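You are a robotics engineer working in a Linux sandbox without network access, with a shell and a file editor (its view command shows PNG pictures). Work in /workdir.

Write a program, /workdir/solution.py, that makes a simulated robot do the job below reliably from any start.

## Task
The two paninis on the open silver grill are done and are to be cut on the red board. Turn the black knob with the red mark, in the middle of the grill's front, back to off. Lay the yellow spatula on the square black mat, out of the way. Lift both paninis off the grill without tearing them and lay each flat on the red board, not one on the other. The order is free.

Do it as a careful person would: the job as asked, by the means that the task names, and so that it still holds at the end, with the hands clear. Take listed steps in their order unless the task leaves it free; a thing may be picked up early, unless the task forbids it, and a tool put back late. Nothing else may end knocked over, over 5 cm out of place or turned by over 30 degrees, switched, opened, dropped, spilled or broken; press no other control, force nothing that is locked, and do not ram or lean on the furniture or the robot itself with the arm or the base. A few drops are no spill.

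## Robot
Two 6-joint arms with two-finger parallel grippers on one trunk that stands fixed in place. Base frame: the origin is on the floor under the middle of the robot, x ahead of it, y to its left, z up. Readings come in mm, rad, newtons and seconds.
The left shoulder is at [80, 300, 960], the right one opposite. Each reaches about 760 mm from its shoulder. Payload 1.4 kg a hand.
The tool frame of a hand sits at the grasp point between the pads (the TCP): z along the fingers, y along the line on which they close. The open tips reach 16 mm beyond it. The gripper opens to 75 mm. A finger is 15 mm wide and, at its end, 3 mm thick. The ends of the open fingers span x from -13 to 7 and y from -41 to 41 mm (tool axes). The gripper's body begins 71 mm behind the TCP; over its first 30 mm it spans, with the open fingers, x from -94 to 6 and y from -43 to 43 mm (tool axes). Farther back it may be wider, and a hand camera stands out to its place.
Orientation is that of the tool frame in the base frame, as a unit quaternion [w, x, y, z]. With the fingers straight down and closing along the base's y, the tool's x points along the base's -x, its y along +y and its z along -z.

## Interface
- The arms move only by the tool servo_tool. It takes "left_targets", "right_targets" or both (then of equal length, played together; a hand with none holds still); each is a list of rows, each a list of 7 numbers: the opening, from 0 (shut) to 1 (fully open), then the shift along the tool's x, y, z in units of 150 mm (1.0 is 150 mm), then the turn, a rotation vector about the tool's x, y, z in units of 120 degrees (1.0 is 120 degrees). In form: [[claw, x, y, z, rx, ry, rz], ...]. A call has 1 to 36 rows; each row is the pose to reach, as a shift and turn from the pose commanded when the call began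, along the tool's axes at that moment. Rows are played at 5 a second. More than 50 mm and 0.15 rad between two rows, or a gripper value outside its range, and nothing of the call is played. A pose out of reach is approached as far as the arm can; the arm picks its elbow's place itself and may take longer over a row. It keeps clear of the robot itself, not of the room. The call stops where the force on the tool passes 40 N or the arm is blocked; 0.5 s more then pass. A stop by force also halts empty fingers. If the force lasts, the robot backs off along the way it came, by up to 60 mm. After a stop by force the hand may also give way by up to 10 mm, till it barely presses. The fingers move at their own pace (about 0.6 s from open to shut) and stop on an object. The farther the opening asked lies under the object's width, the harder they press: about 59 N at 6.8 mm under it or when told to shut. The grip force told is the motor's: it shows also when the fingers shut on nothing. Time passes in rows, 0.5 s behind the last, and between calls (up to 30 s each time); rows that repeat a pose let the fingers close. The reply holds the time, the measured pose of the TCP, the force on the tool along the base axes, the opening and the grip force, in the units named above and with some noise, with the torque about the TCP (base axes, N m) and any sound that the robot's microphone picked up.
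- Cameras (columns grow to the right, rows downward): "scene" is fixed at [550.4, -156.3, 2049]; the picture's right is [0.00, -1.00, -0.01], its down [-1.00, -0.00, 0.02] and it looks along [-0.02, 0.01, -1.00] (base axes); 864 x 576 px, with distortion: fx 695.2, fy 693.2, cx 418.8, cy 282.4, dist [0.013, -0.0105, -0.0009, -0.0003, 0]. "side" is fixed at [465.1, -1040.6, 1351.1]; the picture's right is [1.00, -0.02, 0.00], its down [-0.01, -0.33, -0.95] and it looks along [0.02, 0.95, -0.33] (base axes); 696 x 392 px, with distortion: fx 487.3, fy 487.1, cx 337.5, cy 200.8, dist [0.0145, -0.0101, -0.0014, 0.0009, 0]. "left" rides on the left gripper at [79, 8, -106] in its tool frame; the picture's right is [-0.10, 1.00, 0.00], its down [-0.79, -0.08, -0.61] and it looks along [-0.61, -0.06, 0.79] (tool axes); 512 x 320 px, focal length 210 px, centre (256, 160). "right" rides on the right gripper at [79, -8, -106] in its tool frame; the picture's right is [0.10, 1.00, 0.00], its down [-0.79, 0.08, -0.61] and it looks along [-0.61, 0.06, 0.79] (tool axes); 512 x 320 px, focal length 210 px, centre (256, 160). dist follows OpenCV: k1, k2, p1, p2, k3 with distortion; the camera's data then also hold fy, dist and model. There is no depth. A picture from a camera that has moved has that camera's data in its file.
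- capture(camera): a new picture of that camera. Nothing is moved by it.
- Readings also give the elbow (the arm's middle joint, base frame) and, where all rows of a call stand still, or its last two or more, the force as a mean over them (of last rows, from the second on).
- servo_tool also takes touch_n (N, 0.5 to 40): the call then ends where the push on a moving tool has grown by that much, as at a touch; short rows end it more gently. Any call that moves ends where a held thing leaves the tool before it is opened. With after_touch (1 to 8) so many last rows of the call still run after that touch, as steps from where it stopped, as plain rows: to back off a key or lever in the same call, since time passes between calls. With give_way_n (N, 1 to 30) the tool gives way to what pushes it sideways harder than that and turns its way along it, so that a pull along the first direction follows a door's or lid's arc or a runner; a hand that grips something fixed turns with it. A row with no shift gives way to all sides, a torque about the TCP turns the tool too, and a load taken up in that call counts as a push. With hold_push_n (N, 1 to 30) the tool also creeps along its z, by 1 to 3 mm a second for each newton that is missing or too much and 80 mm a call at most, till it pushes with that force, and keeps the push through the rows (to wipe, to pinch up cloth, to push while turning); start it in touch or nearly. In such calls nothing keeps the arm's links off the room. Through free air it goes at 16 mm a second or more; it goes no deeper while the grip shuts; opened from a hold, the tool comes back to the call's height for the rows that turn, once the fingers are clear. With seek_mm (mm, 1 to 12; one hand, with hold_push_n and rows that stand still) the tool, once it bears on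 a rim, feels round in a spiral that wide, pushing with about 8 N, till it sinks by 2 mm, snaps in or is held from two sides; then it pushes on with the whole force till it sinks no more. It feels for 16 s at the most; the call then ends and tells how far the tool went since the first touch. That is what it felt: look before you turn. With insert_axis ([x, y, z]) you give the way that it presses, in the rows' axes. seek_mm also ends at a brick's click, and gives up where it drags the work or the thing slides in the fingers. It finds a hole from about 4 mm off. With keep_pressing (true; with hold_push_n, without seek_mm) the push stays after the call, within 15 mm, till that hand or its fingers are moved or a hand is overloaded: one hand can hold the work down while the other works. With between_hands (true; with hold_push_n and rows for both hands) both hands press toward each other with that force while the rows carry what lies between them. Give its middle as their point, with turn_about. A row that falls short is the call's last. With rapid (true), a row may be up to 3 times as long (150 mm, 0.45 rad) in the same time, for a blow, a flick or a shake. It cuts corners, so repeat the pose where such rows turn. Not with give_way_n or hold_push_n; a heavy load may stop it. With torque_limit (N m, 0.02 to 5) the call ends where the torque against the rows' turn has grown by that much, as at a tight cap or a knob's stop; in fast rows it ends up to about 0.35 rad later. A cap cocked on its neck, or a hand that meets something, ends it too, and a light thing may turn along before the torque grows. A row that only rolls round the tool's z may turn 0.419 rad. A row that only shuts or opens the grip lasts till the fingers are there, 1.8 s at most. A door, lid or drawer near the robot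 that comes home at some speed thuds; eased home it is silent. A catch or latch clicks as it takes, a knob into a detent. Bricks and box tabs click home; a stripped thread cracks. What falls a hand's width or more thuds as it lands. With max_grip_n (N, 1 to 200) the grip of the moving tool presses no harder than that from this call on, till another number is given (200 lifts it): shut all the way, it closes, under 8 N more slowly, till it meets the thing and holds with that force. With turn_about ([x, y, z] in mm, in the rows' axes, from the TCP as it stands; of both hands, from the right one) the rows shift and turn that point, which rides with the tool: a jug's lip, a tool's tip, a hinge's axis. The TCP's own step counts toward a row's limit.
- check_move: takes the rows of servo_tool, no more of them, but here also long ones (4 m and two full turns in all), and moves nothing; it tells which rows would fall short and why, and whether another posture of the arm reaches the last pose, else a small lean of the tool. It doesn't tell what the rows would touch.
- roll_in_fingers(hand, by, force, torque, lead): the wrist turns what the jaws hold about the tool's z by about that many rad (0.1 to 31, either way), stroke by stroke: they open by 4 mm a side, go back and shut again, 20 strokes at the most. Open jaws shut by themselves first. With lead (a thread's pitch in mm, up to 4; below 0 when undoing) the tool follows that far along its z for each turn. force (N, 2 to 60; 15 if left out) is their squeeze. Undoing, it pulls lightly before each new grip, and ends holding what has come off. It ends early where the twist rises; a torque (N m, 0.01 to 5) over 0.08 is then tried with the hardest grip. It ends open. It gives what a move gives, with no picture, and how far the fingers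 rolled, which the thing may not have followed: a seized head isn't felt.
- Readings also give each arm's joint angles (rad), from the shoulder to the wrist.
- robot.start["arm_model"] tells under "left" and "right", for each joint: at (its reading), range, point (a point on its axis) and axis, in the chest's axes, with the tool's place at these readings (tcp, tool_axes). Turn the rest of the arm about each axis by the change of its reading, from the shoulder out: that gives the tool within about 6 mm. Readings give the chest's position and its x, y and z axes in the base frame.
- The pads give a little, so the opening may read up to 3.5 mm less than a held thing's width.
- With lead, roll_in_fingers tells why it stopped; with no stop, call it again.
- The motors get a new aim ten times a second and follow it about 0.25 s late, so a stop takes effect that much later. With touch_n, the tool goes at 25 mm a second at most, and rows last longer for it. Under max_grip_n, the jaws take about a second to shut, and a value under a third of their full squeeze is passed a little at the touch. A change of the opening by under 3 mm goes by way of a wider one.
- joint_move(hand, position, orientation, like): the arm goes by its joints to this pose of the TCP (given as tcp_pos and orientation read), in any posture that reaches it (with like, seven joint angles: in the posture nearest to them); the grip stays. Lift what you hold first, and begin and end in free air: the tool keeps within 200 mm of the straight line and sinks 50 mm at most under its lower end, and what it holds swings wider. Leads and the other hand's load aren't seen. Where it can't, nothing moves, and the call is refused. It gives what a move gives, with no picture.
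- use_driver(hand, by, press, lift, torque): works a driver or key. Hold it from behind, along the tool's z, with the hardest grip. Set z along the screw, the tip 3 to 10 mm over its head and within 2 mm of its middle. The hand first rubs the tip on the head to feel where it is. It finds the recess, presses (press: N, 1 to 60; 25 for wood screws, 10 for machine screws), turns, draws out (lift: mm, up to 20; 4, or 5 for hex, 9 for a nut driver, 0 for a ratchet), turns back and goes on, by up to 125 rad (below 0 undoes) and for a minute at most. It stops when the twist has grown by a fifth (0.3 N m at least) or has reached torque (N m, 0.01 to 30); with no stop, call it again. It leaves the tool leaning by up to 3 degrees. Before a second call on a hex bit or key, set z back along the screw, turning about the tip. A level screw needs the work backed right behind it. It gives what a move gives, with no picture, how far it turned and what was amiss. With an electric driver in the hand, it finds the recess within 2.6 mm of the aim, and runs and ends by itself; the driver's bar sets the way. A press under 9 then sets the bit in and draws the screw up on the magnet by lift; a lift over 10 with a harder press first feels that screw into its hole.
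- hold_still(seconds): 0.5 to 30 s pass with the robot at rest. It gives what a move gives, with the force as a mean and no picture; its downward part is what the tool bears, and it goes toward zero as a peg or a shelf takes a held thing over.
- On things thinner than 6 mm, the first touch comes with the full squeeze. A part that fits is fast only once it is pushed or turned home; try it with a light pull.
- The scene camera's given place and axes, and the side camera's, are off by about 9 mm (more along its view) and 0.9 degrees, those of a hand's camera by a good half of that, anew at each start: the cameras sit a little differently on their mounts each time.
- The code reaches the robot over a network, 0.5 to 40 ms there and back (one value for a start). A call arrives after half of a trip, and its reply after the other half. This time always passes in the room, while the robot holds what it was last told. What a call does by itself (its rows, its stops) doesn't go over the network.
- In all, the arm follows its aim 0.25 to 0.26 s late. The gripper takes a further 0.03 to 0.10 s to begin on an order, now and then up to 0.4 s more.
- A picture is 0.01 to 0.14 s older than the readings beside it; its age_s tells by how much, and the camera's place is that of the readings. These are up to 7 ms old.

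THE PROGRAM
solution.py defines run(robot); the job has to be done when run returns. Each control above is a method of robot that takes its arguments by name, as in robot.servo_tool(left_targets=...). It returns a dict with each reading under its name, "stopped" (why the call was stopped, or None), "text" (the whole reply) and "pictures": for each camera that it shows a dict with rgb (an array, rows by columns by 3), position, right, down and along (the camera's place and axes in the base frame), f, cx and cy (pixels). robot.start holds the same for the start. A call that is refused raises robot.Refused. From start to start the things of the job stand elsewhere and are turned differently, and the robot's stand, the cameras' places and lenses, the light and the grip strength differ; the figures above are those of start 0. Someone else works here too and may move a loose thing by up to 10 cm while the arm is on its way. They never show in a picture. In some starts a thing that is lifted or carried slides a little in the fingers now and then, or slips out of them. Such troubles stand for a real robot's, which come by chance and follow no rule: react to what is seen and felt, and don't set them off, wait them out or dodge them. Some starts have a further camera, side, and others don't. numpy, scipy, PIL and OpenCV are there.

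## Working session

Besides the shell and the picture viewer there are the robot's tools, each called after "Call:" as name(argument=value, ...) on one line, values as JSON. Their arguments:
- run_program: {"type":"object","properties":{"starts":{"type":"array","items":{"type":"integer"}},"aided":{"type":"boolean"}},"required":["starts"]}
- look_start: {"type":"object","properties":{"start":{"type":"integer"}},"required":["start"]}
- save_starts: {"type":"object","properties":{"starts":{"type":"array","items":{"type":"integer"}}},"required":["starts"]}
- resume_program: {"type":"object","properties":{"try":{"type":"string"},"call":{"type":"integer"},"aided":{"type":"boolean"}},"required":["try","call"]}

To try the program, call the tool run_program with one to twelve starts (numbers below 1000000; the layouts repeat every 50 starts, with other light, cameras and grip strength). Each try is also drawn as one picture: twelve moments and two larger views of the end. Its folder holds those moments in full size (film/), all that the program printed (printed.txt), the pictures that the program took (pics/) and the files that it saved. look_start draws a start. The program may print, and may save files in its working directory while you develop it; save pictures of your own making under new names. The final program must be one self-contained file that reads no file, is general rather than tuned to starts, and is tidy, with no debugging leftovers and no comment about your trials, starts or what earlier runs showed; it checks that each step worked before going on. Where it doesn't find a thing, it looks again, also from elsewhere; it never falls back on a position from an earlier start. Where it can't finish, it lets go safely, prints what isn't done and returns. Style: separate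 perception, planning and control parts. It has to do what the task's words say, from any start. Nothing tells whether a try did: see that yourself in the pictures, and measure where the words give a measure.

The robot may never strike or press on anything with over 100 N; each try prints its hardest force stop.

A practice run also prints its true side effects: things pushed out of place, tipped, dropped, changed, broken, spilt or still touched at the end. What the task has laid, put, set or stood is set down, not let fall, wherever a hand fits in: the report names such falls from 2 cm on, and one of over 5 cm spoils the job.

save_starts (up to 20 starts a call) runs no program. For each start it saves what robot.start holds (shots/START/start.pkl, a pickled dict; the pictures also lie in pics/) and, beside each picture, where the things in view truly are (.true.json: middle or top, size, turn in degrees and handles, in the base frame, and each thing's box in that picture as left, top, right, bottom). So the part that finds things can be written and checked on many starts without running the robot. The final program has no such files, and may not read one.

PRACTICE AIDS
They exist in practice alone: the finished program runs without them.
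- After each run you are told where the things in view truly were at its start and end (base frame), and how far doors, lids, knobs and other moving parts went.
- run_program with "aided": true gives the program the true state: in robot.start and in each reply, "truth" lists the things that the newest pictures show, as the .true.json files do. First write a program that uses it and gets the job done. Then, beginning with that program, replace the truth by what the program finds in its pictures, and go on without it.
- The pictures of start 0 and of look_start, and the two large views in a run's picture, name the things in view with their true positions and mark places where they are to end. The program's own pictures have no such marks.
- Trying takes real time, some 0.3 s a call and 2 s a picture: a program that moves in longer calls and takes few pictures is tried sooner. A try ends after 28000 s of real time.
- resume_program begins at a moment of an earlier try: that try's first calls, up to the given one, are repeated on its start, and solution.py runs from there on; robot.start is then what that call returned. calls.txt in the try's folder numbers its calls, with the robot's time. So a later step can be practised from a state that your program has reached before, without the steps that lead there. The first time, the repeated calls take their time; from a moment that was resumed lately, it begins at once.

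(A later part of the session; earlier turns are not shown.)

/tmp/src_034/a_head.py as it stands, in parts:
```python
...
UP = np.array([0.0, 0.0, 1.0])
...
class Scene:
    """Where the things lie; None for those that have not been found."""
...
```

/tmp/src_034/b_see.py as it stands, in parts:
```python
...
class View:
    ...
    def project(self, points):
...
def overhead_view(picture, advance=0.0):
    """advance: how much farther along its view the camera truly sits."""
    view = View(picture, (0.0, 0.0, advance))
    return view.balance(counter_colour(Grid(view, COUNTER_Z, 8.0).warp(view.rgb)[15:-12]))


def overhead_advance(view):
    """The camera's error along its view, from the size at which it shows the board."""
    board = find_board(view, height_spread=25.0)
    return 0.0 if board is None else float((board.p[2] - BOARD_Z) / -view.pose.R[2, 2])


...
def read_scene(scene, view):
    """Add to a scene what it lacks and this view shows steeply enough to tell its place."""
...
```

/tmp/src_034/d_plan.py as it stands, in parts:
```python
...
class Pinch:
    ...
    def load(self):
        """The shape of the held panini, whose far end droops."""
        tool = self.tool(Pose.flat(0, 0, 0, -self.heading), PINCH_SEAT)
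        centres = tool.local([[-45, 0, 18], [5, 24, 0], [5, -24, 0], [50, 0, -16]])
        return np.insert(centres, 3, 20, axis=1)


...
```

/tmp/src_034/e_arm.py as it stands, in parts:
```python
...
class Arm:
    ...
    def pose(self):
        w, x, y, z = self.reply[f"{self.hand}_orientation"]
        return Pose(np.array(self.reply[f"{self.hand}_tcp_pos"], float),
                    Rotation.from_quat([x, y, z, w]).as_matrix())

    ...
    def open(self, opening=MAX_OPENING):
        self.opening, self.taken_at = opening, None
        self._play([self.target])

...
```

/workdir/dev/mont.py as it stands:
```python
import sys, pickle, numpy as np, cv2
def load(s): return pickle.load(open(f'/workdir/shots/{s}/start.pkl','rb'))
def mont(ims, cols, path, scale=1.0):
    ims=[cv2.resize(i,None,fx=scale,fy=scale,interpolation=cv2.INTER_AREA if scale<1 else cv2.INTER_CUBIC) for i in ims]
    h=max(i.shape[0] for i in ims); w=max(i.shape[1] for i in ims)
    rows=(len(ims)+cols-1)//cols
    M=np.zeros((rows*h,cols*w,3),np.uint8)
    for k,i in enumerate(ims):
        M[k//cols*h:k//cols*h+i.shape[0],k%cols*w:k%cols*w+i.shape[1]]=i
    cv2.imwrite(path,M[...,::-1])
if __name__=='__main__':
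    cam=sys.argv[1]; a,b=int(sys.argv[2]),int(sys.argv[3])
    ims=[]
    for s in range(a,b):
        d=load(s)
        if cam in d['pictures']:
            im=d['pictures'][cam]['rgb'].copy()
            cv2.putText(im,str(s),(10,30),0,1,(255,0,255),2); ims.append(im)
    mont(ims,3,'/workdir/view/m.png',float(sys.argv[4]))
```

View /workdir/view/a.png

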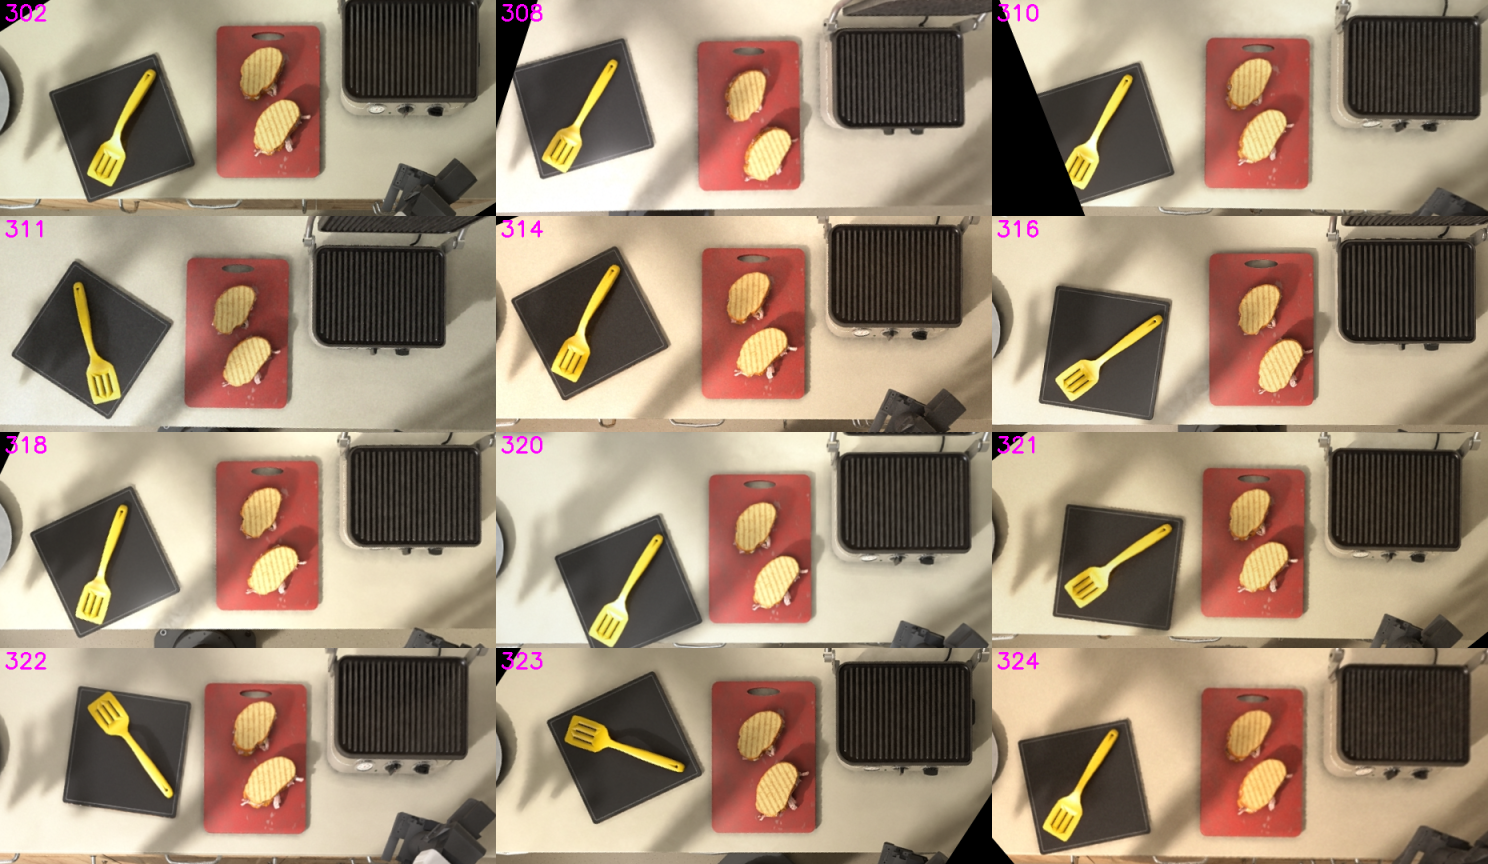

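Call:
run_program(starts=[325,326,327,328,329,330,331,332,333,334,335,336])

```text
start 325: the program ran to its end; ended at 133 s after 81 calls; force stops 0; side effects: none; picture: runs/035_start325/film.png
truly, at the start (base frame, mm): function dial middle [512.0, -568.0, 957.0], turned to 80.5 degrees (shut 0.0, open 80.0); high heat spatula middle [550.0, -231.0, 936.0], turned -90.0 degrees; table mat top [423.0, 130.0, 916.0], turned -86.0 degrees; panini middle [620.0, -507.0, 1024.0]; board top [550.0, -230.0, 921.0], turned 0.0 degrees; panini middle [616.0, -640.0, 1024.0]; dinner plate middle [550.0, 550.0, 922.0], turned -90.0 degrees; heat dial middle [512.0, -640.0, 956.0], turned to 216.0 degrees (shut 0.0, open 216.0); table mat middle [423.0, 130.0, 913.0], turned -86.0 degrees; left cabinet drawer middle [542.0, 505.0, 778.0], slid to 0.0 (shut 0.0, open 475.0)
truly, at the end (base frame, mm): function dial middle [512.0, -568.0, 957.0], turned to 0.2 degrees (shut 0.0, open 80.0); high heat spatula middle [431.0, 109.0, 932.0], turned -45.0 degrees; table mat top [423.0, 130.0, 916.0], turned -86.0 degrees; panini middle [614.0, -217.0, 941.0]; board top [551.0, -230.0, 921.0], turned 0.0 degrees; panini middle [469.0, -246.0, 941.0]; heat dial middle [512.0, -640.0, 956.0], turned to 216.0 degrees (shut 0.0, open 216.0); dinner plate middle [550.0, 550.0, 922.0], turned -90.0 degrees; left cabinet drawer middle [542.0, 505.0, 778.0], slid to 0.0 (shut 0.0, open 475.0); panini grill middle [650.0, -570.0, 974.0], turned -90.0 degrees; plastic board middle [551.0, -230.0, 915.0], turned 0.0 degrees; top right drawer unit drawer middle [542.0, -640.0, 778.0], slid to 0.0 (shut 0.0, open 475.0); table mat middle [423.0, 130.0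, 913.0], turned -86.0 degrees
truly, parts that move: function dial turns from 0 (shut) to 80 (open) degrees: 80.5 at the start, 0.2 to 80.5 on the way, 0.2 at the end; heat dial turns from 0 (shut) to 216 (open) degrees: 216 at the start, 216 to 216 on the way, 216 at the end; left cabinet drawer slides from 0 (shut) to 475 (open) mm: 0 at the start, 0 to 0 on the way, 0 at the end; top right drawer unit drawer slides from 0 (shut) to 475 (open) mm: 0 at the start, 0 to 0 on the way, 0 at the end; second right drawer unit drawer slides from 0 (shut) to 475 (open) mm: 0 at the start, 0 to 0 on the way, 0 at the end; upper grill plate turns from 0 (shut) to 21 (open) degrees: 2.6 at the start, 2 to 2.6 on the way, 2 at the end; grill lid turns from 0 (shut) to 90 (open) degrees: 90 at the start, 90 to 90 on the way, 90 at the end; middle cabinet drawer slides from 0 (shut) to 475 (open) mm: 0 at the start, 0 to 0 on the way, 0 at the end

start 326: the program ran to its end; ended at 129 s after 74 calls; force stops 0; side effects: none; picture: runs/035_start326/film.png
truly, at the start (base frame, mm): function dial middle [512.0, -518.0, 957.0], turned to 80.5 degrees (shut 0.0, open 80.0); high heat spatula middle [550.0, -181.0, 936.0], turned -90.0 degrees; table mat top [422.0, 176.0, 916.0], turned 179.0 degrees; panini middle [620.0, -457.0, 1024.0]; board top [550.0, -180.0, 921.0], turned 0.0 degrees; panini middle [616.0, -590.0, 1024.0]; table mat middle [422.0, 176.0, 913.0], turned 179.0 degrees; heat dial middle [512.0, -590.0, 956.0], turned to 216.0 degrees (shut 0.0, open 216.0); dinner plate middle [550.0, 600.0, 922.0], turned -90.0 degrees; left cabinet drawer middle [542.0, 555.0, 778.0], slid to 0.0 (shut 0.0, open 475.0)
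truly, at the end (base frame, mm): function dial middle [512.0, -518.0, 957.0], turned to 0.5 degrees (shut 0.0, open 80.0); high heat spatula middle [424.0, 183.0, 932.0], turned -42.0 degrees; table mat top [422.0, 176.0, 916.0], turned 179.0 degrees; panini middle [614.0, -152.0, 941.0]; board top [550.0, -180.0, 921.0], turned 0.0 degrees; panini middle [479.0, -191.0, 941.0]; heat dial middle [512.0, -590.0, 956.0], turned to 216.0 degrees (shut 0.0, open 216.0); dinner plate middle [550.0, 600.0, 922.0], turned -90.0 degrees; table mat middle [422.0, 176.0, 913.0], turned 179.0 degrees; panini grill middle [650.0, -520.0, 974.0], turned -90.0 degrees; left cabinet drawer middle [542.0, 555.0, 778.0], slid to 0.0 (shut 0.0, open 475.0); top right drawer unit drawer middle [542.0, -590.0, 778.0], slid to 0.0 (shut 0.0, open 475.0)
truly, parts that move: function dial turns from 0 (shut) to 80 (open) degrees: 80.5 at the start, 0.5 to 80.5 on the way, 0.5 at the end; heat dial turns from 0 (shut) to 216 (open) degrees: 216 at the start, 216 to 216 on the way, 216 at the end; left cabinet drawer slides from 0 (shut) to 475 (open) mm: 0 at the start, 0 to 0 on the way, 0 at the end; top right drawer unit drawer slides from 0 (shut) to 475 (open) mm: 0 at the start, 0 to 0 on the way, 0 at the end; second right drawer unit drawer slides from 0 (shut) to 475 (open) mm: 0 at the start, 0 to 0 on the way, 0 at the end; upper grill plate turns from 0 (shut) to 21 (open) degrees: 2.6 at the start, 2.1 to 2.6 on the way, 2.1 at the end; grill lid turns from 0 (shut) to 90 (open) degrees: 90 at the start, 90 to 90 on the way, 90 at the end; middle cabinet drawer slides from 0 (shut) to 475 (open) mm: 0 at the start, 0 to 0 on the way, 0 at the end

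start 327: the program ran to its end; ended at 148 s after 89 calls; force stops 0; side effects: none; picture: runs/035_start327/film.png
truly, at the start (base frame, mm): function dial middle [512.0, -568.0, 957.0], turned to 80.5 degrees (shut 0.0, open 80.0); high heat spatula middle [550.0, -231.0, 936.0], turned -90.0 degrees; table mat top [527.0, 217.0, 916.0], turned 89.0 degrees; panini middle [620.0, -507.0, 1024.0]; board top [550.0, -230.0, 921.0], turned 0.0 degrees; panini middle [616.0, -640.0, 1024.0]; table mat middle [527.0, 217.0, 913.0], turned 89.0 degrees; heat dial middle [512.0, -640.0, 956.0], turned to 216.0 degrees (shut 0.0, open 216.0); dinner plate middle [550.0, 550.0, 922.0], turned -90.0 degrees; left cabinet drawer middle [542.0, 505.0, 778.0], slid to 0.0 (shut 0.0, open 475.0); plastic board middle [550.0, -230.0, 915.0], turned 0.0 degrees; panini grill middle [650.0, -570.0, 974.0], turned -90.0 degrees; top right drawer unit drawer middle [542.0, -640.0, 778.0], slid to 0.0 (shut 0.0, open 475.0)
truly, at the end (base frame, mm): function dial middle [512.0, -568.0, 957.0], turned to -0.9 degrees (shut 0.0, open 80.0); high heat spatula middle [519.0, 206.0, 932.0], turned -51.0 degrees; table mat top [527.0, 217.0, 916.0], turned 89.0 degrees; panini middle [604.0, -224.0, 941.0]; board top [550.0, -230.0, 921.0], turned 0.0 degrees; panini middle [454.0, -271.0, 941.0]; heat dial middle [512.0, -640.0, 956.0], turned to 216.0 degrees (shut 0.0, open 216.0); dinner plate middle [550.0, 550.0, 922.0], turned -90.0 degrees; panini grill middle [650.0, -570.0, 974.0], turned -90.0 degrees; table mat middle [527.0, 217.0, 913.0], turned 89.0 degrees; plastic board middle [550.0, -230.0, 915.0], turned 0.0 degrees; top right drawer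 unit drawer middle [542.0, -640.0, 778.0], slid to 0.0 (shut 0.0, open 475.0)
truly, parts that move: function dial turns from 0 (shut) to 80 (open) degrees: 80.5 at the start, -1.3 to 80.5 on the way, -0.9 at the end; heat dial turns from 0 (shut) to 216 (open) degrees: 216 at the start, 216 to 216 on the way, 216 at the end; left cabinet drawer slides from 0 (shut) to 475 (open) mm: 0 at the start, 0 to 0 on the way, 0 at the end; top right drawer unit drawer slides from 0 (shut) to 475 (open) mm: 0 at the start, 0 to 0 on the way, 0 at the end; drip drawer slides from 0 (shut) to 95 (open) mm: 0 at the start, 0 to 0 on the way, 0 at the end; second right drawer unit drawer slides from 0 (shut) to 475 (open) mm: 0 at the start, 0 to 0 on the way, 0 at the end; upper grill plate turns from 0 (shut) to 21 (open) degrees: 2.6 at the start, 2.1 to 2.6 on the way, 2.1 at the end; grill lid turns from 0 (shut) to 90 (open) degrees: 90 at the start, 90 to 90 on the way, 90 at the end

start 328: the program ran to its end; ended at 148 s after 90 calls; force stops 0; side effects: none; picture: runs/035_start328/film.png
truly, at the start (base frame, mm): function dial middle [512.0, -518.0, 957.0], turned to 80.5 degrees (shut 0.0, open 80.0); high heat spatula middle [550.0, -181.0, 936.0], turned -90.0 degrees; table mat top [543.0, 212.0, 916.0], turned 93.0 degrees; panini middle [620.0, -457.0, 1024.0]; board top [550.0, -180.0, 921.0], turned 0.0 degrees; panini middle [616.0, -590.0, 1024.0]; table mat middle [543.0, 212.0, 913.0], turned 93.0 degrees; heat dial middle [512.0, -590.0, 956.0], turned to 216.0 degrees (shut 0.0, open 216.0); dinner plate middle [550.0, 600.0, 922.0], turned -90.0 degrees; panini grill middle [650.0, -520.0, 974.0], turned -90.0 degrees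; top right drawer unit drawer middle [542.0, -590.0, 778.0], slid to 0.0 (shut 0.0, open 475.0); plastic board middle [550.0, -180.0, 915.0], turned 0.0 degrees; left cabinet drawer middle [542.0, 555.0, 778.0], slid to 0.0 (shut 0.0, open 475.0)
truly, at the end (base frame, mm): function dial middle [512.0, -518.0, 957.0], turned to -0.3 degrees (shut 0.0, open 80.0); high heat spatula middle [543.0, 195.0, 932.0], turned -40.0 degrees; table mat top [543.0, 208.0, 916.0], turned 93.0 degrees; panini middle [611.0, -174.0, 941.0]; board top [550.0, -180.0, 921.0], turned 0.0 degrees; panini middle [471.0, -205.0, 941.0]; heat dial middle [512.0, -590.0, 956.0], turned to 216.0 degrees (shut 0.0, open 216.0); dinner plate middle [550.0, 600.0, 922.0], turned -90.0 degrees; panini grill middle [650.0, -520.0, 974.0], turned -90.0 degrees; top right drawer unit drawer middle [542.0, -590.0, 778.0], slid to 0.0 (shut 0.0, open 475.0); table mat middle [543.0, 208.0, 913.0], turned 93.0 degrees; plastic board middle [550.0, -180.0, 915.0], turned 0.0 degrees
truly, parts that move: function dial turns from 0 (shut) to 80 (open) degrees: 80.5 at the start, -0.4 to 80.5 on the way, -0.3 at the end; heat dial turns from 0 (shut) to 216 (open) degrees: 216 at the start, 216 to 216 on the way, 216 at the end; top right drawer unit drawer slides from 0 (shut) to 475 (open) mm: 0 at the start, 0 to 0 on the way, 0 at the end; left cabinet drawer slides from 0 (shut) to 475 (open) mm: 0 at the start, 0 to 0 on the way, 0 at the end; second right drawer unit drawer slides from 0 (shut) to 475 (open) mm: 0 at the start, 0 to 0 on the way, 0 at the end; upper grill plate turns from 0 (shut) to 21 (open) degrees: 2.6 at the start, 2.1 to 2.6 on the way, 2.1 at the end; grill lid turns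 from 0 (shut) to 90 (open) degrees: 90 at the start, 90 to 90 on the way, 90 at the end; middle cabinet drawer slides from 0 (shut) to 475 (open) mm: 0 at the start, 0 to 0 on the way, 0 at the end

start 329: the program ran to its end; ended at 148 s after 89 calls; force stops 0; side effects: none; picture: runs/035_start329/film.png
truly, at the start (base frame, mm): function dial middle [512.0, -518.0, 957.0], turned to 80.5 degrees (shut 0.0, open 80.0); high heat spatula middle [550.0, -181.0, 936.0], turned -90.0 degrees; table mat top [533.0, 234.0, 916.0], turned 94.0 degrees; panini middle [620.0, -457.0, 1024.0]; board top [550.0, -180.0, 921.0], turned 0.0 degrees; panini middle [616.0, -590.0, 1024.0]; table mat middle [533.0, 234.0, 913.0], turned 94.0 degrees; heat dial middle [512.0, -590.0, 956.0], turned to 216.0 degrees (shut 0.0, open 216.0); dinner plate middle [550.0, 600.0, 922.0], turned -90.0 degrees; top right drawer unit drawer middle [542.0, -590.0, 778.0], slid to 0.0 (shut 0.0, open 475.0); panini grill middle [650.0, -520.0, 974.0], turned -90.0 degrees; left cabinet drawer middle [542.0, 555.0, 778.0], slid to 0.0 (shut 0.0, open 475.0); plastic board middle [550.0, -180.0, 915.0], turned 0.0 degrees
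truly, at the end (base frame, mm): function dial middle [512.0, -518.0, 957.0], turned to -0.7 degrees (shut 0.0, open 80.0); high heat spatula middle [518.0, 224.0, 932.0], turned -38.0 degrees; table mat top [533.0, 234.0, 916.0], turned 94.0 degrees; panini middle [598.0, -173.0, 941.0]; board top [550.0, -180.0, 921.0], turned 0.0 degrees; panini middle [447.0, -216.0, 941.0]; heat dial middle [512.0, -590.0, 956.0], turned to 216.0 degrees (shut 0.0, open 216.0); dinner plate middle [550.0, 600.0, 922.0], turned -90.0 degrees; panini grill middle [650.0, -520.0, 974.0], turned -90.0 degrees; table mat middle [533.0, 234.0, 913.0], turned 94.0 degrees; top right drawer unit drawer middle [542.0, -590.0, 778.0], slid to 0.0 (shut 0.0, open 475.0); plastic board middle [550.0, -180.0, 915.0], turned 0.0 degrees
truly, parts that move: function dial turns from 0 (shut) to 80 (open) degrees: 80.5 at the start, -0.7 to 80.5 on the way, -0.7 at the end; heat dial turns from 0 (shut) to 216 (open) degrees: 216 at the start, 216 to 216 on the way, 216 at the end; top right drawer unit drawer slides from 0 (shut) to 475 (open) mm: 0 at the start, 0 to 0 on the way, 0 at the end; left cabinet drawer slides from 0 (shut) to 475 (open) mm: 0 at the start, 0 to 0 on the way, 0 at the end; second right drawer unit drawer slides from 0 (shut) to 475 (open) mm: 0 at the start, 0 to 0 on the way, 0 at the end; upper grill plate turns from 0 (shut) to 21 (open) degrees: 2.6 at the start, 2.1 to 2.6 on the way, 2.1 at the end; grill lid turns from 0 (shut) to 90 (open) degrees: 90 at the start, 90 to 90 on the way, 90 at the end; middle cabinet drawer slides from 0 (shut) to 475 (open) mm: 0 at the start, 0 to 0 on the way, 0 at the end

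start 330: the program ran to its end; ended at 173 s after 111 calls; force stops 0; side effects: none; picture: runs/035_start330/film.png
truly, at the start (base frame, mm): function dial middle [512.0, -518.0, 957.0], turned to 80.5 degrees (shut 0.0, open 80.0); high heat spatula middle [550.0, -181.0, 936.0], turned -90.0 degrees; table mat top [467.0, 170.0, 916.0], turned 75.0 degrees; panini middle [620.0, -457.0, 1024.0]; board top [550.0, -180.0, 921.0], turned 0.0 degrees; panini middle [616.0, -590.0, 1024.0]; table mat middle [467.0, 170.0, 913.0], turned 75.0 degrees; heat dial middle [512.0, -590.0, 956.0], turned to 216.0 degrees (shut 0.0, open 216.0); dinner plate middle [550.0, 600.0, 922.0], turned -90.0 degrees; top right drawer unit drawer middle [542.0, -590.0, 778.0], slid to 0.0 (shut 0.0, open 475.0); panini grill middle [650.0, -520.0, 974.0], turned -90.0 degrees; left cabinet drawer middle [542.0, 555.0, 778.0], slid to 0.0 (shut 0.0, open 475.0); plastic board middle [550.0, -180.0, 915.0], turned 0.0 degrees
truly, at the end (base frame, mm): function dial middle [512.0, -518.0, 957.0], turned to -0.0 degrees (shut 0.0, open 80.0); high heat spatula middle [474.0, 150.0, 932.0], turned -47.0 degrees; table mat top [467.0, 170.0, 916.0], turned 75.0 degrees; panini middle [608.0, -166.0, 941.0]; board top [552.0, -179.0, 921.0], turned 0.0 degrees; panini middle [471.0, -187.0, 941.0]; heat dial middle [512.0, -590.0, 956.0], turned to 216.0 degrees (shut 0.0, open 216.0); dinner plate middle [550.0, 600.0, 922.0], turned -90.0 degrees; panini grill middle [650.0, -520.0, 974.0], turned -90.0 degrees; left cabinet drawer middle [542.0, 555.0, 778.0], slid to 0.0 (shut 0.0, open 475.0); top right drawer unit drawer middle [542.0, -590.0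, 778.0], slid to 0.0 (shut 0.0, open 475.0); table mat middle [467.0, 170.0, 913.0], turned 75.0 degrees; drip drawer middle [660.0, -632.0, 929.0], slid to 0.0 (shut 0.0, open 95.0)
truly, parts that move: function dial turns from 0 (shut) to 80 (open) degrees: 80.5 at the start, -0.1 to 80.5 on the way, -0 at the end; heat dial turns from 0 (shut) to 216 (open) degrees: 216 at the start, 216 to 216 on the way, 216 at the end; top right drawer unit drawer slides from 0 (shut) to 475 (open) mm: 0 at the start, 0 to 0 on the way, 0 at the end; left cabinet drawer slides from 0 (shut) to 475 (open) mm: 0 at the start, 0 to 0 on the way, 0 at the end; drip drawer slides from 0 (shut) to 95 (open) mm: 0 at the start, 0 to 0 on the way, 0 at the end; second right drawer unit drawer slides from 0 (shut) to 475 (open) mm: 0 at the start, 0 to 0 on the way, 0 at the end; upper grill plate turns from 0 (shut) to 21 (open) degrees: 2.6 at the start, 0 to 2.6 on the way, 0 at the end; grill lid turns from 0 (shut) to 90 (open) degrees: 90 at the start, 90 to 90 on the way, 90 at the end
knob: stopped in row 4 (right hand): the held thing left the tool; the commanded pose is now the measured one
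spatula: stopped in row 6 (right hand): the held thing left the tool; the commanded pose is now the measured one

start 331: the program ran to its end; ended at 151 s after 89 calls; force stops 0; side effects: none; picture: runs/035_start331/film.png
truly, at the start (base frame, mm): function dial middle [512.0, -468.0, 957.0], turned to 80.5 degrees (shut 0.0, open 80.0); high heat spatula middle [550.0, -131.0, 936.0], turned -90.0 degrees; table mat top [491.0, 267.0, 916.0], turned 141.0 degrees; panini middle [620.0, -407.0, 1024.0]; board top [550.0, -130.0, 921.0], turned 0.0 degrees; panini middle [616.0, -540.0, 1024.0]; table mat middle [491.0, 267.0, 913.0], turned 141.0 degrees; heat dial middle [512.0, -540.0, 956.0], turned to 216.0 degrees (shut 0.0, open 216.0); top right drawer unit drawer middle [542.0, -540.0, 778.0], slid to 0.0 (shut 0.0, open 475.0); panini grill middle [650.0, -470.0, 974.0], turned -90.0 degrees; middle cabinet drawer middle [542.0, 35.0, 778.0], slid to 0.0 (shut 0.0, open 475.0); dinner plate middle [550.0, 650.0, 922.0], turned -90.0 degrees
truly, at the end (base frame, mm): function dial middle [512.0, -468.0, 957.0], turned to -1.0 degrees (shut 0.0, open 80.0); high heat spatula middle [485.0, 260.0, 932.0], turned 6.0 degrees; table mat top [491.0, 267.0, 916.0], turned 141.0 degrees; panini middle [610.0, -129.0, 941.0]; board top [550.0, -130.0, 921.0], turned 0.0 degrees; panini middle [472.0, -159.0, 941.0]; heat dial middle [512.0, -540.0, 956.0], turned to 216.0 degrees (shut 0.0, open 216.0); table mat middle [491.0, 267.0, 913.0], turned 141.0 degrees; dinner plate middle [550.0, 650.0, 922.0], turned -90.0 degrees; panini grill middle [650.0, -470.0, 974.0], turned -90.0 degrees; top right drawer unit drawer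 middle [542.0, -540.0, 778.0], slid to 0.0 (shut 0.0, open 475.0); left cabinet drawer middle [542.0, 605.0, 778.0], slid to 0.0 (shut 0.0, open 475.0)
truly, parts that move: function dial turns from 0 (shut) to 80 (open) degrees: 80.5 at the start, -1.2 to 80.5 on the way, -1 at the end; heat dial turns from 0 (shut) to 216 (open) degrees: 216 at the start, 216 to 216 on the way, 216 at the end; top right drawer unit drawer slides from 0 (shut) to 475 (open) mm: 0 at the start, 0 to 0 on the way, 0 at the end; middle cabinet drawer slides from 0 (shut) to 475 (open) mm: 0 at the start, 0 to 0 on the way, 0 at the end; second right drawer unit drawer slides from 0 (shut) to 475 (open) mm: 0 at the start, 0 to 0 on the way, 0 at the end; upper grill plate turns from 0 (shut) to 21 (open) degrees: 2.6 at the start, 2.1 to 2.6 on the way, 2.1 at the end; grill lid turns from 0 (shut) to 90 (open) degrees: 90 at the start, 90 to 90 on the way, 90 at the end; left cabinet drawer slides from 0 (shut) to 475 (open) mm: 0 at the start, 0 to 0 on the way, 0 at the end

start 332: the program ran to its end; ended at 119 s after 71 calls; force stops 0; side effects: none; picture: runs/035_start332/film.png
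truly, at the start (base frame, mm): function dial middle [512.0, -568.0, 957.0], turned to 80.5 degrees (shut 0.0, open 80.0); high heat spatula middle [550.0, -231.0, 936.0], turned -90.0 degrees; table mat top [457.0, 126.0, 916.0], turned -110.0 degrees; panini middle [620.0, -507.0, 1024.0]; board top [550.0, -230.0, 921.0], turned 0.0 degrees; panini middle [616.0, -640.0, 1024.0]; table mat middle [457.0, 126.0, 913.0], turned -110.0 degrees; heat dial middle [512.0, -640.0, 956.0], turned to 216.0 degrees (shut 0.0, open 216.0); dinner plate middle [550.0, 550.0, 922.0], turned -90.0 degrees; left cabinet drawer middle [542.0, 505.0, 778.0], slid to 0.0 (shut 0.0, open 475.0); plastic board middle [550.0, -230.0, 915.0], turned 0.0 degrees; panini grill middle [650.0, -570.0, 974.0], turned -90.0 degrees; top right drawer unit drawer middle [542.0, -640.0, 778.0], slid to 0.0 (shut 0.0, open 475.0)
truly, at the end (base frame, mm): function dial middle [512.0, -568.0, 957.0], turned to -0.3 degrees (shut 0.0, open 80.0); high heat spatula middle [460.0, 103.0, 932.0], turned -56.0 degrees; table mat top [457.0, 126.0, 916.0], turned -110.0 degrees; panini middle [606.0, -220.0, 941.0]; board top [550.0, -230.0, 921.0], turned 0.0 degrees; panini middle [457.0, -268.0, 941.0]; heat dial middle [512.0, -640.0, 956.0], turned to 216.0 degrees (shut 0.0, open 216.0); dinner plate middle [550.0, 550.0, 922.0], turned -90.0 degrees; left cabinet drawer middle [542.0, 505.0, 778.0], slid to 0.0 (shut 0.0, open 475.0); panini grill middle [650.0, -570.0, 974.0], turned -90.0 degrees; plastic board middle [550.0, -230.0, 915.0], turned 0.0 degrees; top right drawer unit drawer middle [542.0, -640.0, 778.0], slid to 0.0 (shut 0.0, open 475.0); table mat middle [457.0, 126.0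, 913.0], turned -110.0 degrees
truly, parts that move: function dial turns from 0 (shut) to 80 (open) degrees: 80.5 at the start, -0.4 to 80.5 on the way, -0.3 at the end; heat dial turns from 0 (shut) to 216 (open) degrees: 216 at the start, 216 to 216 on the way, 216 at the end; left cabinet drawer slides from 0 (shut) to 475 (open) mm: 0 at the start, 0 to 0 on the way, 0 at the end; top right drawer unit drawer slides from 0 (shut) to 475 (open) mm: 0 at the start, 0 to 0 on the way, 0 at the end; second right drawer unit drawer slides from 0 (shut) to 475 (open) mm: 0 at the start, 0 to 0 on the way, 0 at the end; upper grill plate turns from 0 (shut) to 21 (open) degrees: 2.6 at the start, 2 to 2.6 on the way, 2 at the end; grill lid turns from 0 (shut) to 90 (open) degrees: 90 at the start, 90 to 90 on the way, 90 at the end; middle cabinet drawer slides from 0 (shut) to 475 (open) mm: 0 at the start, 0 to 0 on the way, 0 at the end

start 333: the program ran to its end; ended at 148 s after 89 calls; force stops 0; side effects: none; picture: runs/035_start333/film.png
truly, at the start (base frame, mm): function dial middle [512.0, -518.0, 957.0], turned to 80.5 degrees (shut 0.0, open 80.0); high heat spatula middle [550.0, -181.0, 936.0], turned -90.0 degrees; table mat top [507.0, 226.0, 916.0], turned 161.0 degrees; panini middle [620.0, -457.0, 1024.0]; board top [550.0, -180.0, 921.0], turned 0.0 degrees; panini middle [616.0, -590.0, 1024.0]; table mat middle [507.0, 226.0, 913.0], turned 161.0 degrees; heat dial middle [512.0, -590.0, 956.0], turned to 216.0 degrees (shut 0.0, open 216.0); dinner plate middle [550.0, 600.0, 922.0], turned -90.0 degrees; top right drawer unit drawer middle [542.0, -590.0, 778.0], slid to 0.0 (shut 0.0, open 475.0); panini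 grill middle [650.0, -520.0, 974.0], turned -90.0 degrees; left cabinet drawer middle [542.0, 555.0, 778.0], slid to 0.0 (shut 0.0, open 475.0); plastic board middle [550.0, -180.0, 915.0], turned 0.0 degrees
truly, at the end (base frame, mm): function dial middle [512.0, -518.0, 957.0], turned to -1.0 degrees (shut 0.0, open 80.0); high heat spatula middle [488.0, 214.0, 932.0], turned -60.0 degrees; table mat top [507.0, 226.0, 916.0], turned 161.0 degrees; panini middle [595.0, -170.0, 941.0]; board top [550.0, -180.0, 921.0], turned 0.0 degrees; panini middle [463.0, -228.0, 941.0]; heat dial middle [512.0, -590.0, 956.0], turned to 216.0 degrees (shut 0.0, open 216.0); dinner plate middle [550.0, 600.0, 922.0], turned -90.0 degrees; panini grill middle [650.0, -520.0, 974.0], turned -90.0 degrees; table mat middle [507.0, 226.0, 913.0], turned 161.0 degrees; top right drawer unit drawer middle [542.0, -590.0, 778.0], slid to 0.0 (shut 0.0, open 475.0); drip drawer middle [660.0, -632.0, 929.0], slid to 0.0 (shut 0.0, open 95.0); plastic board middle [550.0, -180.0, 915.0], turned 0.0 degrees
truly, parts that move: function dial turns from 0 (shut) to 80 (open) degrees: 80.5 at the start, -1.1 to 80.5 on the way, -1 at the end; heat dial turns from 0 (shut) to 216 (open) degrees: 216 at the start, 216 to 216 on the way, 216 at the end; top right drawer unit drawer slides from 0 (shut) to 475 (open) mm: 0 at the start, 0 to 0 on the way, 0 at the end; left cabinet drawer slides from 0 (shut) to 475 (open) mm: 0 at the start, 0 to 0 on the way, 0 at the end; drip drawer slides from 0 (shut) to 95 (open) mm: 0 at the start, 0 to 0 on the way, 0 at the end; second right drawer unit drawer slides from 0 (shut) to 475 (open) mm: 0 at the start, 0 to 0 on the way, 0 at the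 end; upper grill plate turns from 0 (shut) to 21 (open) degrees: 2.6 at the start, 2.1 to 2.6 on the way, 2.1 at the end; grill lid turns from 0 (shut) to 90 (open) degrees: 90 at the start, 90 to 90 on the way, 90 at the end

start 334: the program ran to its end; ended at 199 s after 127 calls; force stops 0; side effects: none; picture: runs/035_start334/film.png
truly, at the start (base frame, mm): function dial middle [512.0, -518.0, 957.0], turned to 80.5 degrees (shut 0.0, open 80.0); high heat spatula middle [550.0, -181.0, 936.0], turned -90.0 degrees; table mat top [569.0, 152.0, 916.0], turned 174.0 degrees; panini middle [620.0, -457.0, 1024.0]; board top [550.0, -180.0, 921.0], turned 0.0 degrees; panini middle [616.0, -590.0, 1024.0]; heat dial middle [512.0, -590.0, 956.0], turned to 216.0 degrees (shut 0.0, open 216.0); table mat middle [569.0, 152.0, 913.0], turned 174.0 degrees; dinner plate middle [550.0, 600.0, 922.0], turned -90.0 degrees; top right drawer unit drawer middle [542.0, -590.0, 778.0], slid to 0.0 (shut 0.0, open 475.0); panini grill middle [650.0, -520.0, 974.0], turned -90.0 degrees; left cabinet drawer middle [542.0, 555.0, 778.0], slid to 0.0 (shut 0.0, open 475.0); plastic board middle [550.0, -180.0, 915.0], turned 0.0 degrees
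truly, at the end (base frame, mm): function dial middle [512.0, -519.0, 957.0], turned to 0.1 degrees (shut 0.0, open 80.0); high heat spatula middle [566.0, 154.0, 932.0], turned -52.0 degrees; table mat top [569.0, 152.0, 916.0], turned 174.0 degrees; panini middle [602.0, -150.0, 941.0]; board top [550.0, -180.0, 921.0], turned 0.0 degrees; panini middle [465.0, -178.0, 941.0]; heat dial middle [512.0, -590.0, 956.0], turned to 216.0 degrees (shut 0.0, open 216.0); panini grill middle [650.0, -520.0, 974.0], turned -90.0 degrees; top right drawer unit drawer middle [542.0, -590.0, 778.0], slid to 0.0 (shut 0.0, open 475.0)
truly, parts that move: function dial turns from 0 (shut) to 80 (open) degrees: 80.5 at the start, 0.1 to 80.5 on the way, 0.1 at the end; heat dial turns from 0 (shut) to 216 (open) degrees: 216 at the start, 216 to 216 on the way, 216 at the end; top right drawer unit drawer slides from 0 (shut) to 475 (open) mm: 0 at the start, 0 to 0 on the way, 0 at the end; left cabinet drawer slides from 0 (shut) to 475 (open) mm: 0 at the start, 0 to 0 on the way, 0 at the end; second right drawer unit drawer slides from 0 (shut) to 475 (open) mm: 0 at the start, 0 to 0 on the way, 0 at the end; upper grill plate turns from 0 (shut) to 21 (open) degrees: 2.6 at the start, -0.2 to 2.6 on the way, -0.2 at the end; grill lid turns from 0 (shut) to 90 (open) degrees: 90 at the start, 90 to 90 on the way, 90 at the end; middle cabinet drawer slides from 0 (shut) to 475 (open) mm: 0 at the start, 0 to 0 on the way, 0 at the end
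panini: the right hand fell short of its aim
panini: the right hand fell short of its aim

start 335: the program ran to its end; ended at 160 s after 95 calls; force stops 0; side effects: none; picture: runs/035_start335/film.png
truly, at the start (base frame, mm): function dial middle [512.0, -518.0, 957.0], turned to 80.5 degrees (shut 0.0, open 80.0); high heat spatula middle [550.0, -181.0, 936.0], turned -90.0 degrees; table mat top [507.0, 223.0, 916.0], turned -49.0 degrees; panini middle [620.0, -457.0, 1024.0]; board top [550.0, -180.0, 921.0], turned 0.0 degrees; panini middle [616.0, -590.0, 1024.0]; table mat middle [507.0, 223.0, 913.0], turned -49.0 degrees; heat dial middle [512.0, -590.0, 956.0], turned to 216.0 degrees (shut 0.0, open 216.0); dinner plate middle [550.0, 600.0, 922.0], turned -90.0 degrees; top right drawer unit drawer middle [542.0, -590.0, 778.0], slid to 0.0 (shut 0.0, open 475.0); panini grill middle [650.0, -520.0, 974.0], turned -90.0 degrees; left cabinet drawer middle [542.0, 555.0, 778.0], slid to 0.0 (shut 0.0, open 475.0); plastic board middle [550.0, -180.0, 915.0], turned 0.0 degrees
truly, at the end (base frame, mm): function dial middle [512.0, -518.0, 957.0], turned to 0.7 degrees (shut 0.0, open 80.0); high heat spatula middle [500.0, 200.0, 932.0], turned -93.0 degrees; table mat top [507.0, 223.0, 916.0], turned -49.0 degrees; panini middle [608.0, -170.0, 941.0]; board top [550.0, -180.0, 921.0], turned 0.0 degrees; panini middle [464.0, -200.0, 941.0]; heat dial middle [512.0, -590.0, 956.0], turned to 216.0 degrees (shut 0.0, open 216.0); dinner plate middle [550.0, 600.0, 922.0], turned -90.0 degrees; panini grill middle [650.0, -520.0, 974.0], turned -90.0 degrees; left cabinet drawer middle [542.0, 555.0, 778.0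], slid to 0.0 (shut 0.0, open 475.0); top right drawer unit drawer middle [542.0, -590.0, 778.0], slid to 0.0 (shut 0.0, open 475.0); table mat middle [507.0, 223.0, 913.0], turned -49.0 degrees; plastic board middle [550.0, -180.0, 915.0], turned 0.0 degrees
truly, parts that move: function dial turns from 0 (shut) to 80 (open) degrees: 80.5 at the start, 0.6 to 80.5 on the way, 0.7 at the end; heat dial turns from 0 (shut) to 216 (open) degrees: 216 at the start, 216 to 216 on the way, 216 at the end; top right drawer unit drawer slides from 0 (shut) to 475 (open) mm: 0 at the start, 0 to 0 on the way, 0 at the end; left cabinet drawer slides from 0 (shut) to 475 (open) mm: 0 at the start, 0 to 0 on the way, 0 at the end; second right drawer unit drawer slides from 0 (shut) to 475 (open) mm: 0 at the start, 0 to 0 on the way, 0 at the end; upper grill plate turns from 0 (shut) to 21 (open) degrees: 2.6 at the start, 1.8 to 2.6 on the way, 1.8 at the end; grill lid turns from 0 (shut) to 90 (open) degrees: 90 at the start, 90 to 90 on the way, 90 at the end; middle cabinet drawer slides from 0 (shut) to 475 (open) mm: 0 at the start, 0 to 0 on the way, 0 at the end
spatula: it has rolled over and needs another hold

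start 336: the program ran to its end; ended at 186 s after 119 calls; force stops 0; side effects: none; picture: runs/035_start336/film.png
truly, at the start (base frame, mm): function dial middle [512.0, -518.0, 957.0], turned to 80.5 degrees (shut 0.0, open 80.0); high heat spatula middle [550.0, -181.0, 936.0], turned -90.0 degrees; table mat top [524.0, 159.0, 916.0], turned 75.0 degrees; panini middle [620.0, -457.0, 1024.0]; board top [550.0, -180.0, 921.0], turned 0.0 degrees; panini middle [616.0, -590.0, 1024.0]; table mat middle [524.0, 159.0, 913.0], turned 75.0 degrees; heat dial middle [512.0, -590.0, 956.0], turned to 216.0 degrees (shut 0.0, open 216.0); dinner plate middle [550.0, 600.0, 922.0], turned -90.0 degrees; panini grill middle [650.0, -520.0, 974.0], turned -90.0 degrees; top right drawer unit drawer middle [542.0, -590.0, 778.0], slid to 0.0 (shut 0.0, open 475.0); plastic board middle [550.0, -180.0, 915.0], turned 0.0 degrees; left cabinet drawer middle [542.0, 555.0, 778.0], slid to 0.0 (shut 0.0, open 475.0)
truly, at the end (base frame, mm): function dial middle [512.0, -518.0, 957.0], turned to -0.9 degrees (shut 0.0, open 80.0); high heat spatula middle [522.0, 137.0, 932.0], turned -59.0 degrees; table mat top [524.0, 159.0, 916.0], turned 75.0 degrees; panini middle [617.0, -195.0, 941.0]; board top [556.0, -186.0, 921.0], turned 0.0 degrees; panini middle [616.0, -590.0, 1024.0]; heat dial middle [512.0, -590.0, 956.0], turned to 216.0 degrees (shut 0.0, open 216.0); dinner plate middle [550.0, 600.0, 922.0], turned -90.0 degrees; panini grill middle [650.0, -520.0, 974.0], turned -90.0 degrees; top right drawer unit drawer middle [542.0, -590.0, 778.0], slid to 0.0 (shut 0.0, open 475.0); plastic board middle [556.0, -186.0, 915.0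], turned 0.0 degrees; table mat middle [524.0, 159.0, 913.0], turned 75.0 degrees
truly, parts that move: function dial turns from 0 (shut) to 80 (open) degrees: 80.5 at the start, -1.3 to 80.5 on the way, -0.9 at the end; heat dial turns from 0 (shut) to 216 (open) degrees: 216 at the start, 216 to 216 on the way, 216 at the end; top right drawer unit drawer slides from 0 (shut) to 475 (open) mm: 0 at the start, 0 to 0 on the way, 0 at the end; left cabinet drawer slides from 0 (shut) to 475 (open) mm: 0 at the start, 0 to 0 on the way, 0 at the end; second right drawer unit drawer slides from 0 (shut) to 475 (open) mm: 0 at the start, 0 to 0 on the way, 0 at the end; upper grill plate turns from 0 (shut) to 21 (open) degrees: 2.6 at the start, 2.1 to 2.6 on the way, 2.1 at the end; grill lid turns from 0 (shut) to 90 (open) degrees: 90 at the start, 90 to 90 on the way, 90 at the end; middle cabinet drawer slides from 0 (shut) to 475 (open) mm: 0 at the start, 0 to 0 on the way, 0 at the end
panini: it is not where it was
panini: it is not where it was
panini: it is not where it was
panini: it is not where it was
panini: it is not where it was
panini: it is not where it was
panini: it is not where it was
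panini: it is not where it was
Not done: the paninis are not both on the board.
```

View /workdir/runs/035_start336/film.png

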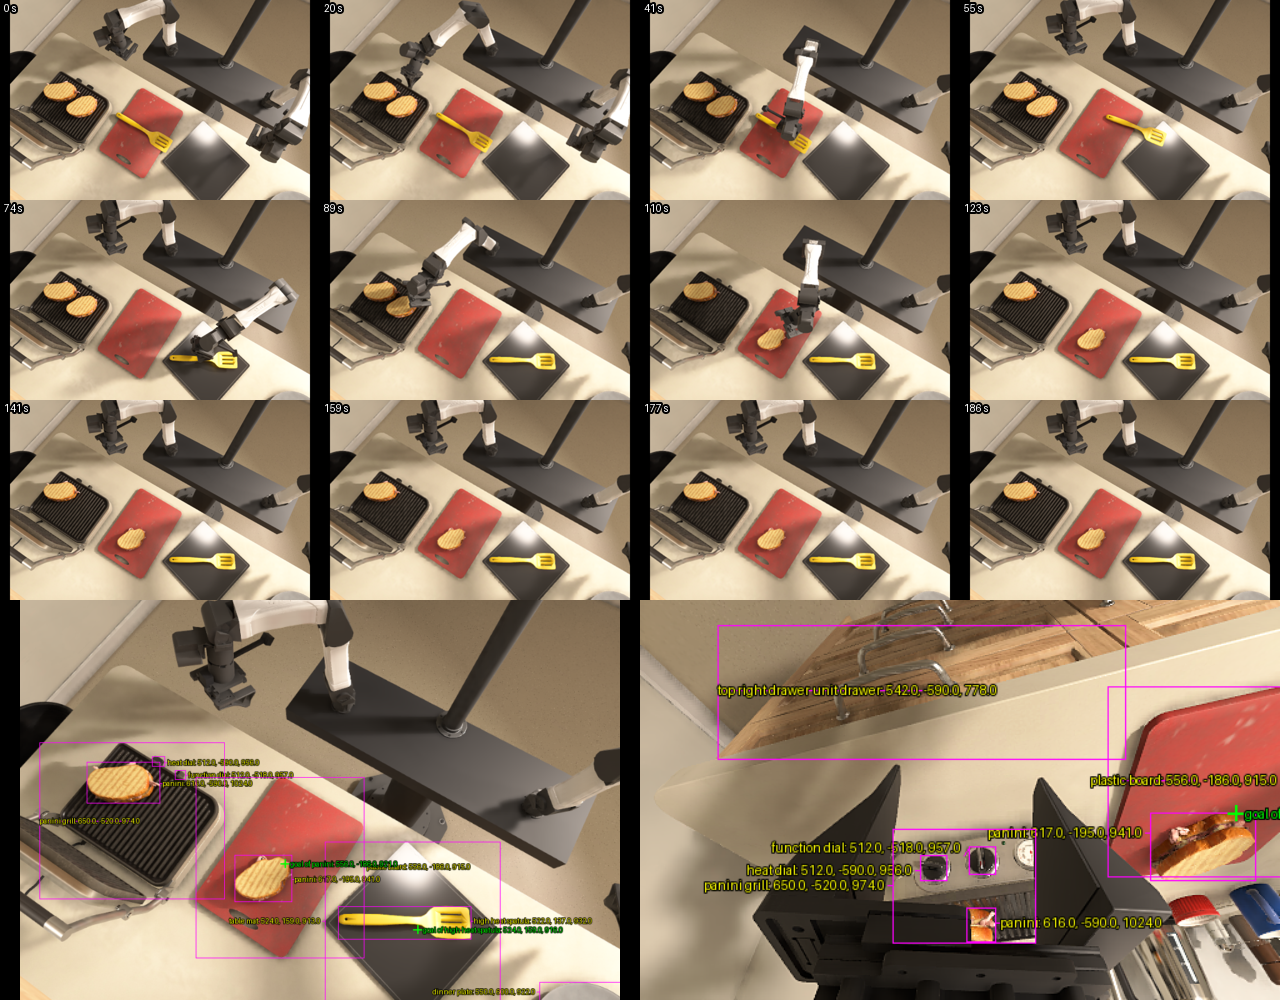

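```bash
cd /workdir; ls runs/035_start336/pics | grep png | tr '\n' ' '; cat runs/035_start336/pics/$(ls runs/035_start336/pics | grep right.json | tail -1); cat dev/lib.py | head -40
```

```text
000_left.png 000_right.png 000_scene.png 000_side.png 002_right.png 006_right.png 018_right.png 022_scene.png 025_right.png 034_scene.png 041_scene.png 044_left.png 055_scene.png 062_scene.png 064_right.png 078_scene.png 086_scene.png 088_right.png 093_scene.png 095_right.png 100_scene.png 102_right.png 107_scene.png 109_right.png 114_scene.png 116_right.png 121_scene.png 123_right.png 128_scene.png 130_right.png 135_scene.png 137_right.png 141_scene.png {"position": [448.9, -451.4, 1045.7], "right": [0.6731, 0.7351, -0.081], "down": [0.0262, 0.0858, 0.996], "along": [0.7391, -0.6724, 0.0384], "f": 210.2, "cx": 256.0, "cy": 160.0, "age_s": 0.03}import glob
DEBUG=False
for _f in sorted(glob.glob('/workdir/src/[a-z]_*.py')): exec(compile(open(_f).read(),_f,'exec'))
from mont import *
import json,time
np.set_printoptions(precision=1,suppress=True,linewidth=170)
def quat(q): return Rotation.from_quat([q[1],q[2],q[3],q[0]]).as_matrix()
def tcp(d,h): return Pose(np.array(d[h+'_tcp_pos'],float),quat(d[h+'_orientation']))
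class Run:
        s.path=path; s.start=d=pickle.load(open(path+'/start.pkl','rb'))
        s.cam={h:HandCamera(d['pictures'][h],tcp(d,h),d[h+'_gripper_width']) for h in ('left','right')}
        s.files=sorted(glob.glob(path+'/c[0-9][0-9]_*.pkl'))
        s.adv=overhead_advance(overhead_view(d['pictures']['scene']))
    def get(s,n):
        f=[f for f in s.files if f'/c{n:02d}_' in f][0]; r=pickle.load(open(f,'rb')); h=list(r['pictures'])[0]; d=r['reading']
        v=overhead_view(r['pictures'][h],s.adv) if h=='scene' else s.cam[h].view(r['pictures'][h],tcp(d,h),d[h+'_gripper_width'])
        return v,r
def things(r,name): return [t for t in r.get('truth',[]) if t['name']==name and 'centre' in t]
```

```bash
cd /workdir/dev; cat > t40.py <<'E'
from lib import *
import sys
from PIL import Image
def pic(run,name):
    f=f'/workdir/runs/{run}/pics/{name}'
    d=json.load(open(f+'.json')); d['rgb']=np.array(Image.open(f+'.png').convert('RGB')); return d
run='035_start336'
ims=[pic(run,n)['rgb'] for n in ('064_right','088_right','137_right')]
s=pic(run,'086_scene'); adv=overhead_advance(overhead_view(pic(run,'000_scene'))); print(adv)
v=overhead_view(s,adv); sc=read_scene(Scene(),v)
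print(sc.plate.p,sc.board.p,[(p.pose.p,p.pose.yaw,np.ptp(p.outline,axis=0)) for p in sc.paninis])
im=s['rgb'].copy()
for p in sc.paninis:
    cv2.polylines(im,[v.project(p.footprint+40*UP).astype(np.int32)],True,(0,0,255),1)
c=v.project(sc.plate.p).astype(int)
ims.append(cv2.resize(im[c[1]-80:c[1]+80,c[0]-128:c[0]+128],(512,320)))
mont(ims,2,'/workdir/view/a.png',1.3)
E
python3 t40.py
```

```text
-13.131573827461285
[ 643.9 -528.7 1004. ] [ 557.1 -198.6  921. ] [(array([ 620.8, -207.7,  921. ]), -31.06285213100699, array([126.1,  79.5,   0. ])), (array([ 615. , -601.9, 1004. ]), -55.552051123661506, array([140.7,  79.8,   0. ]))]
```

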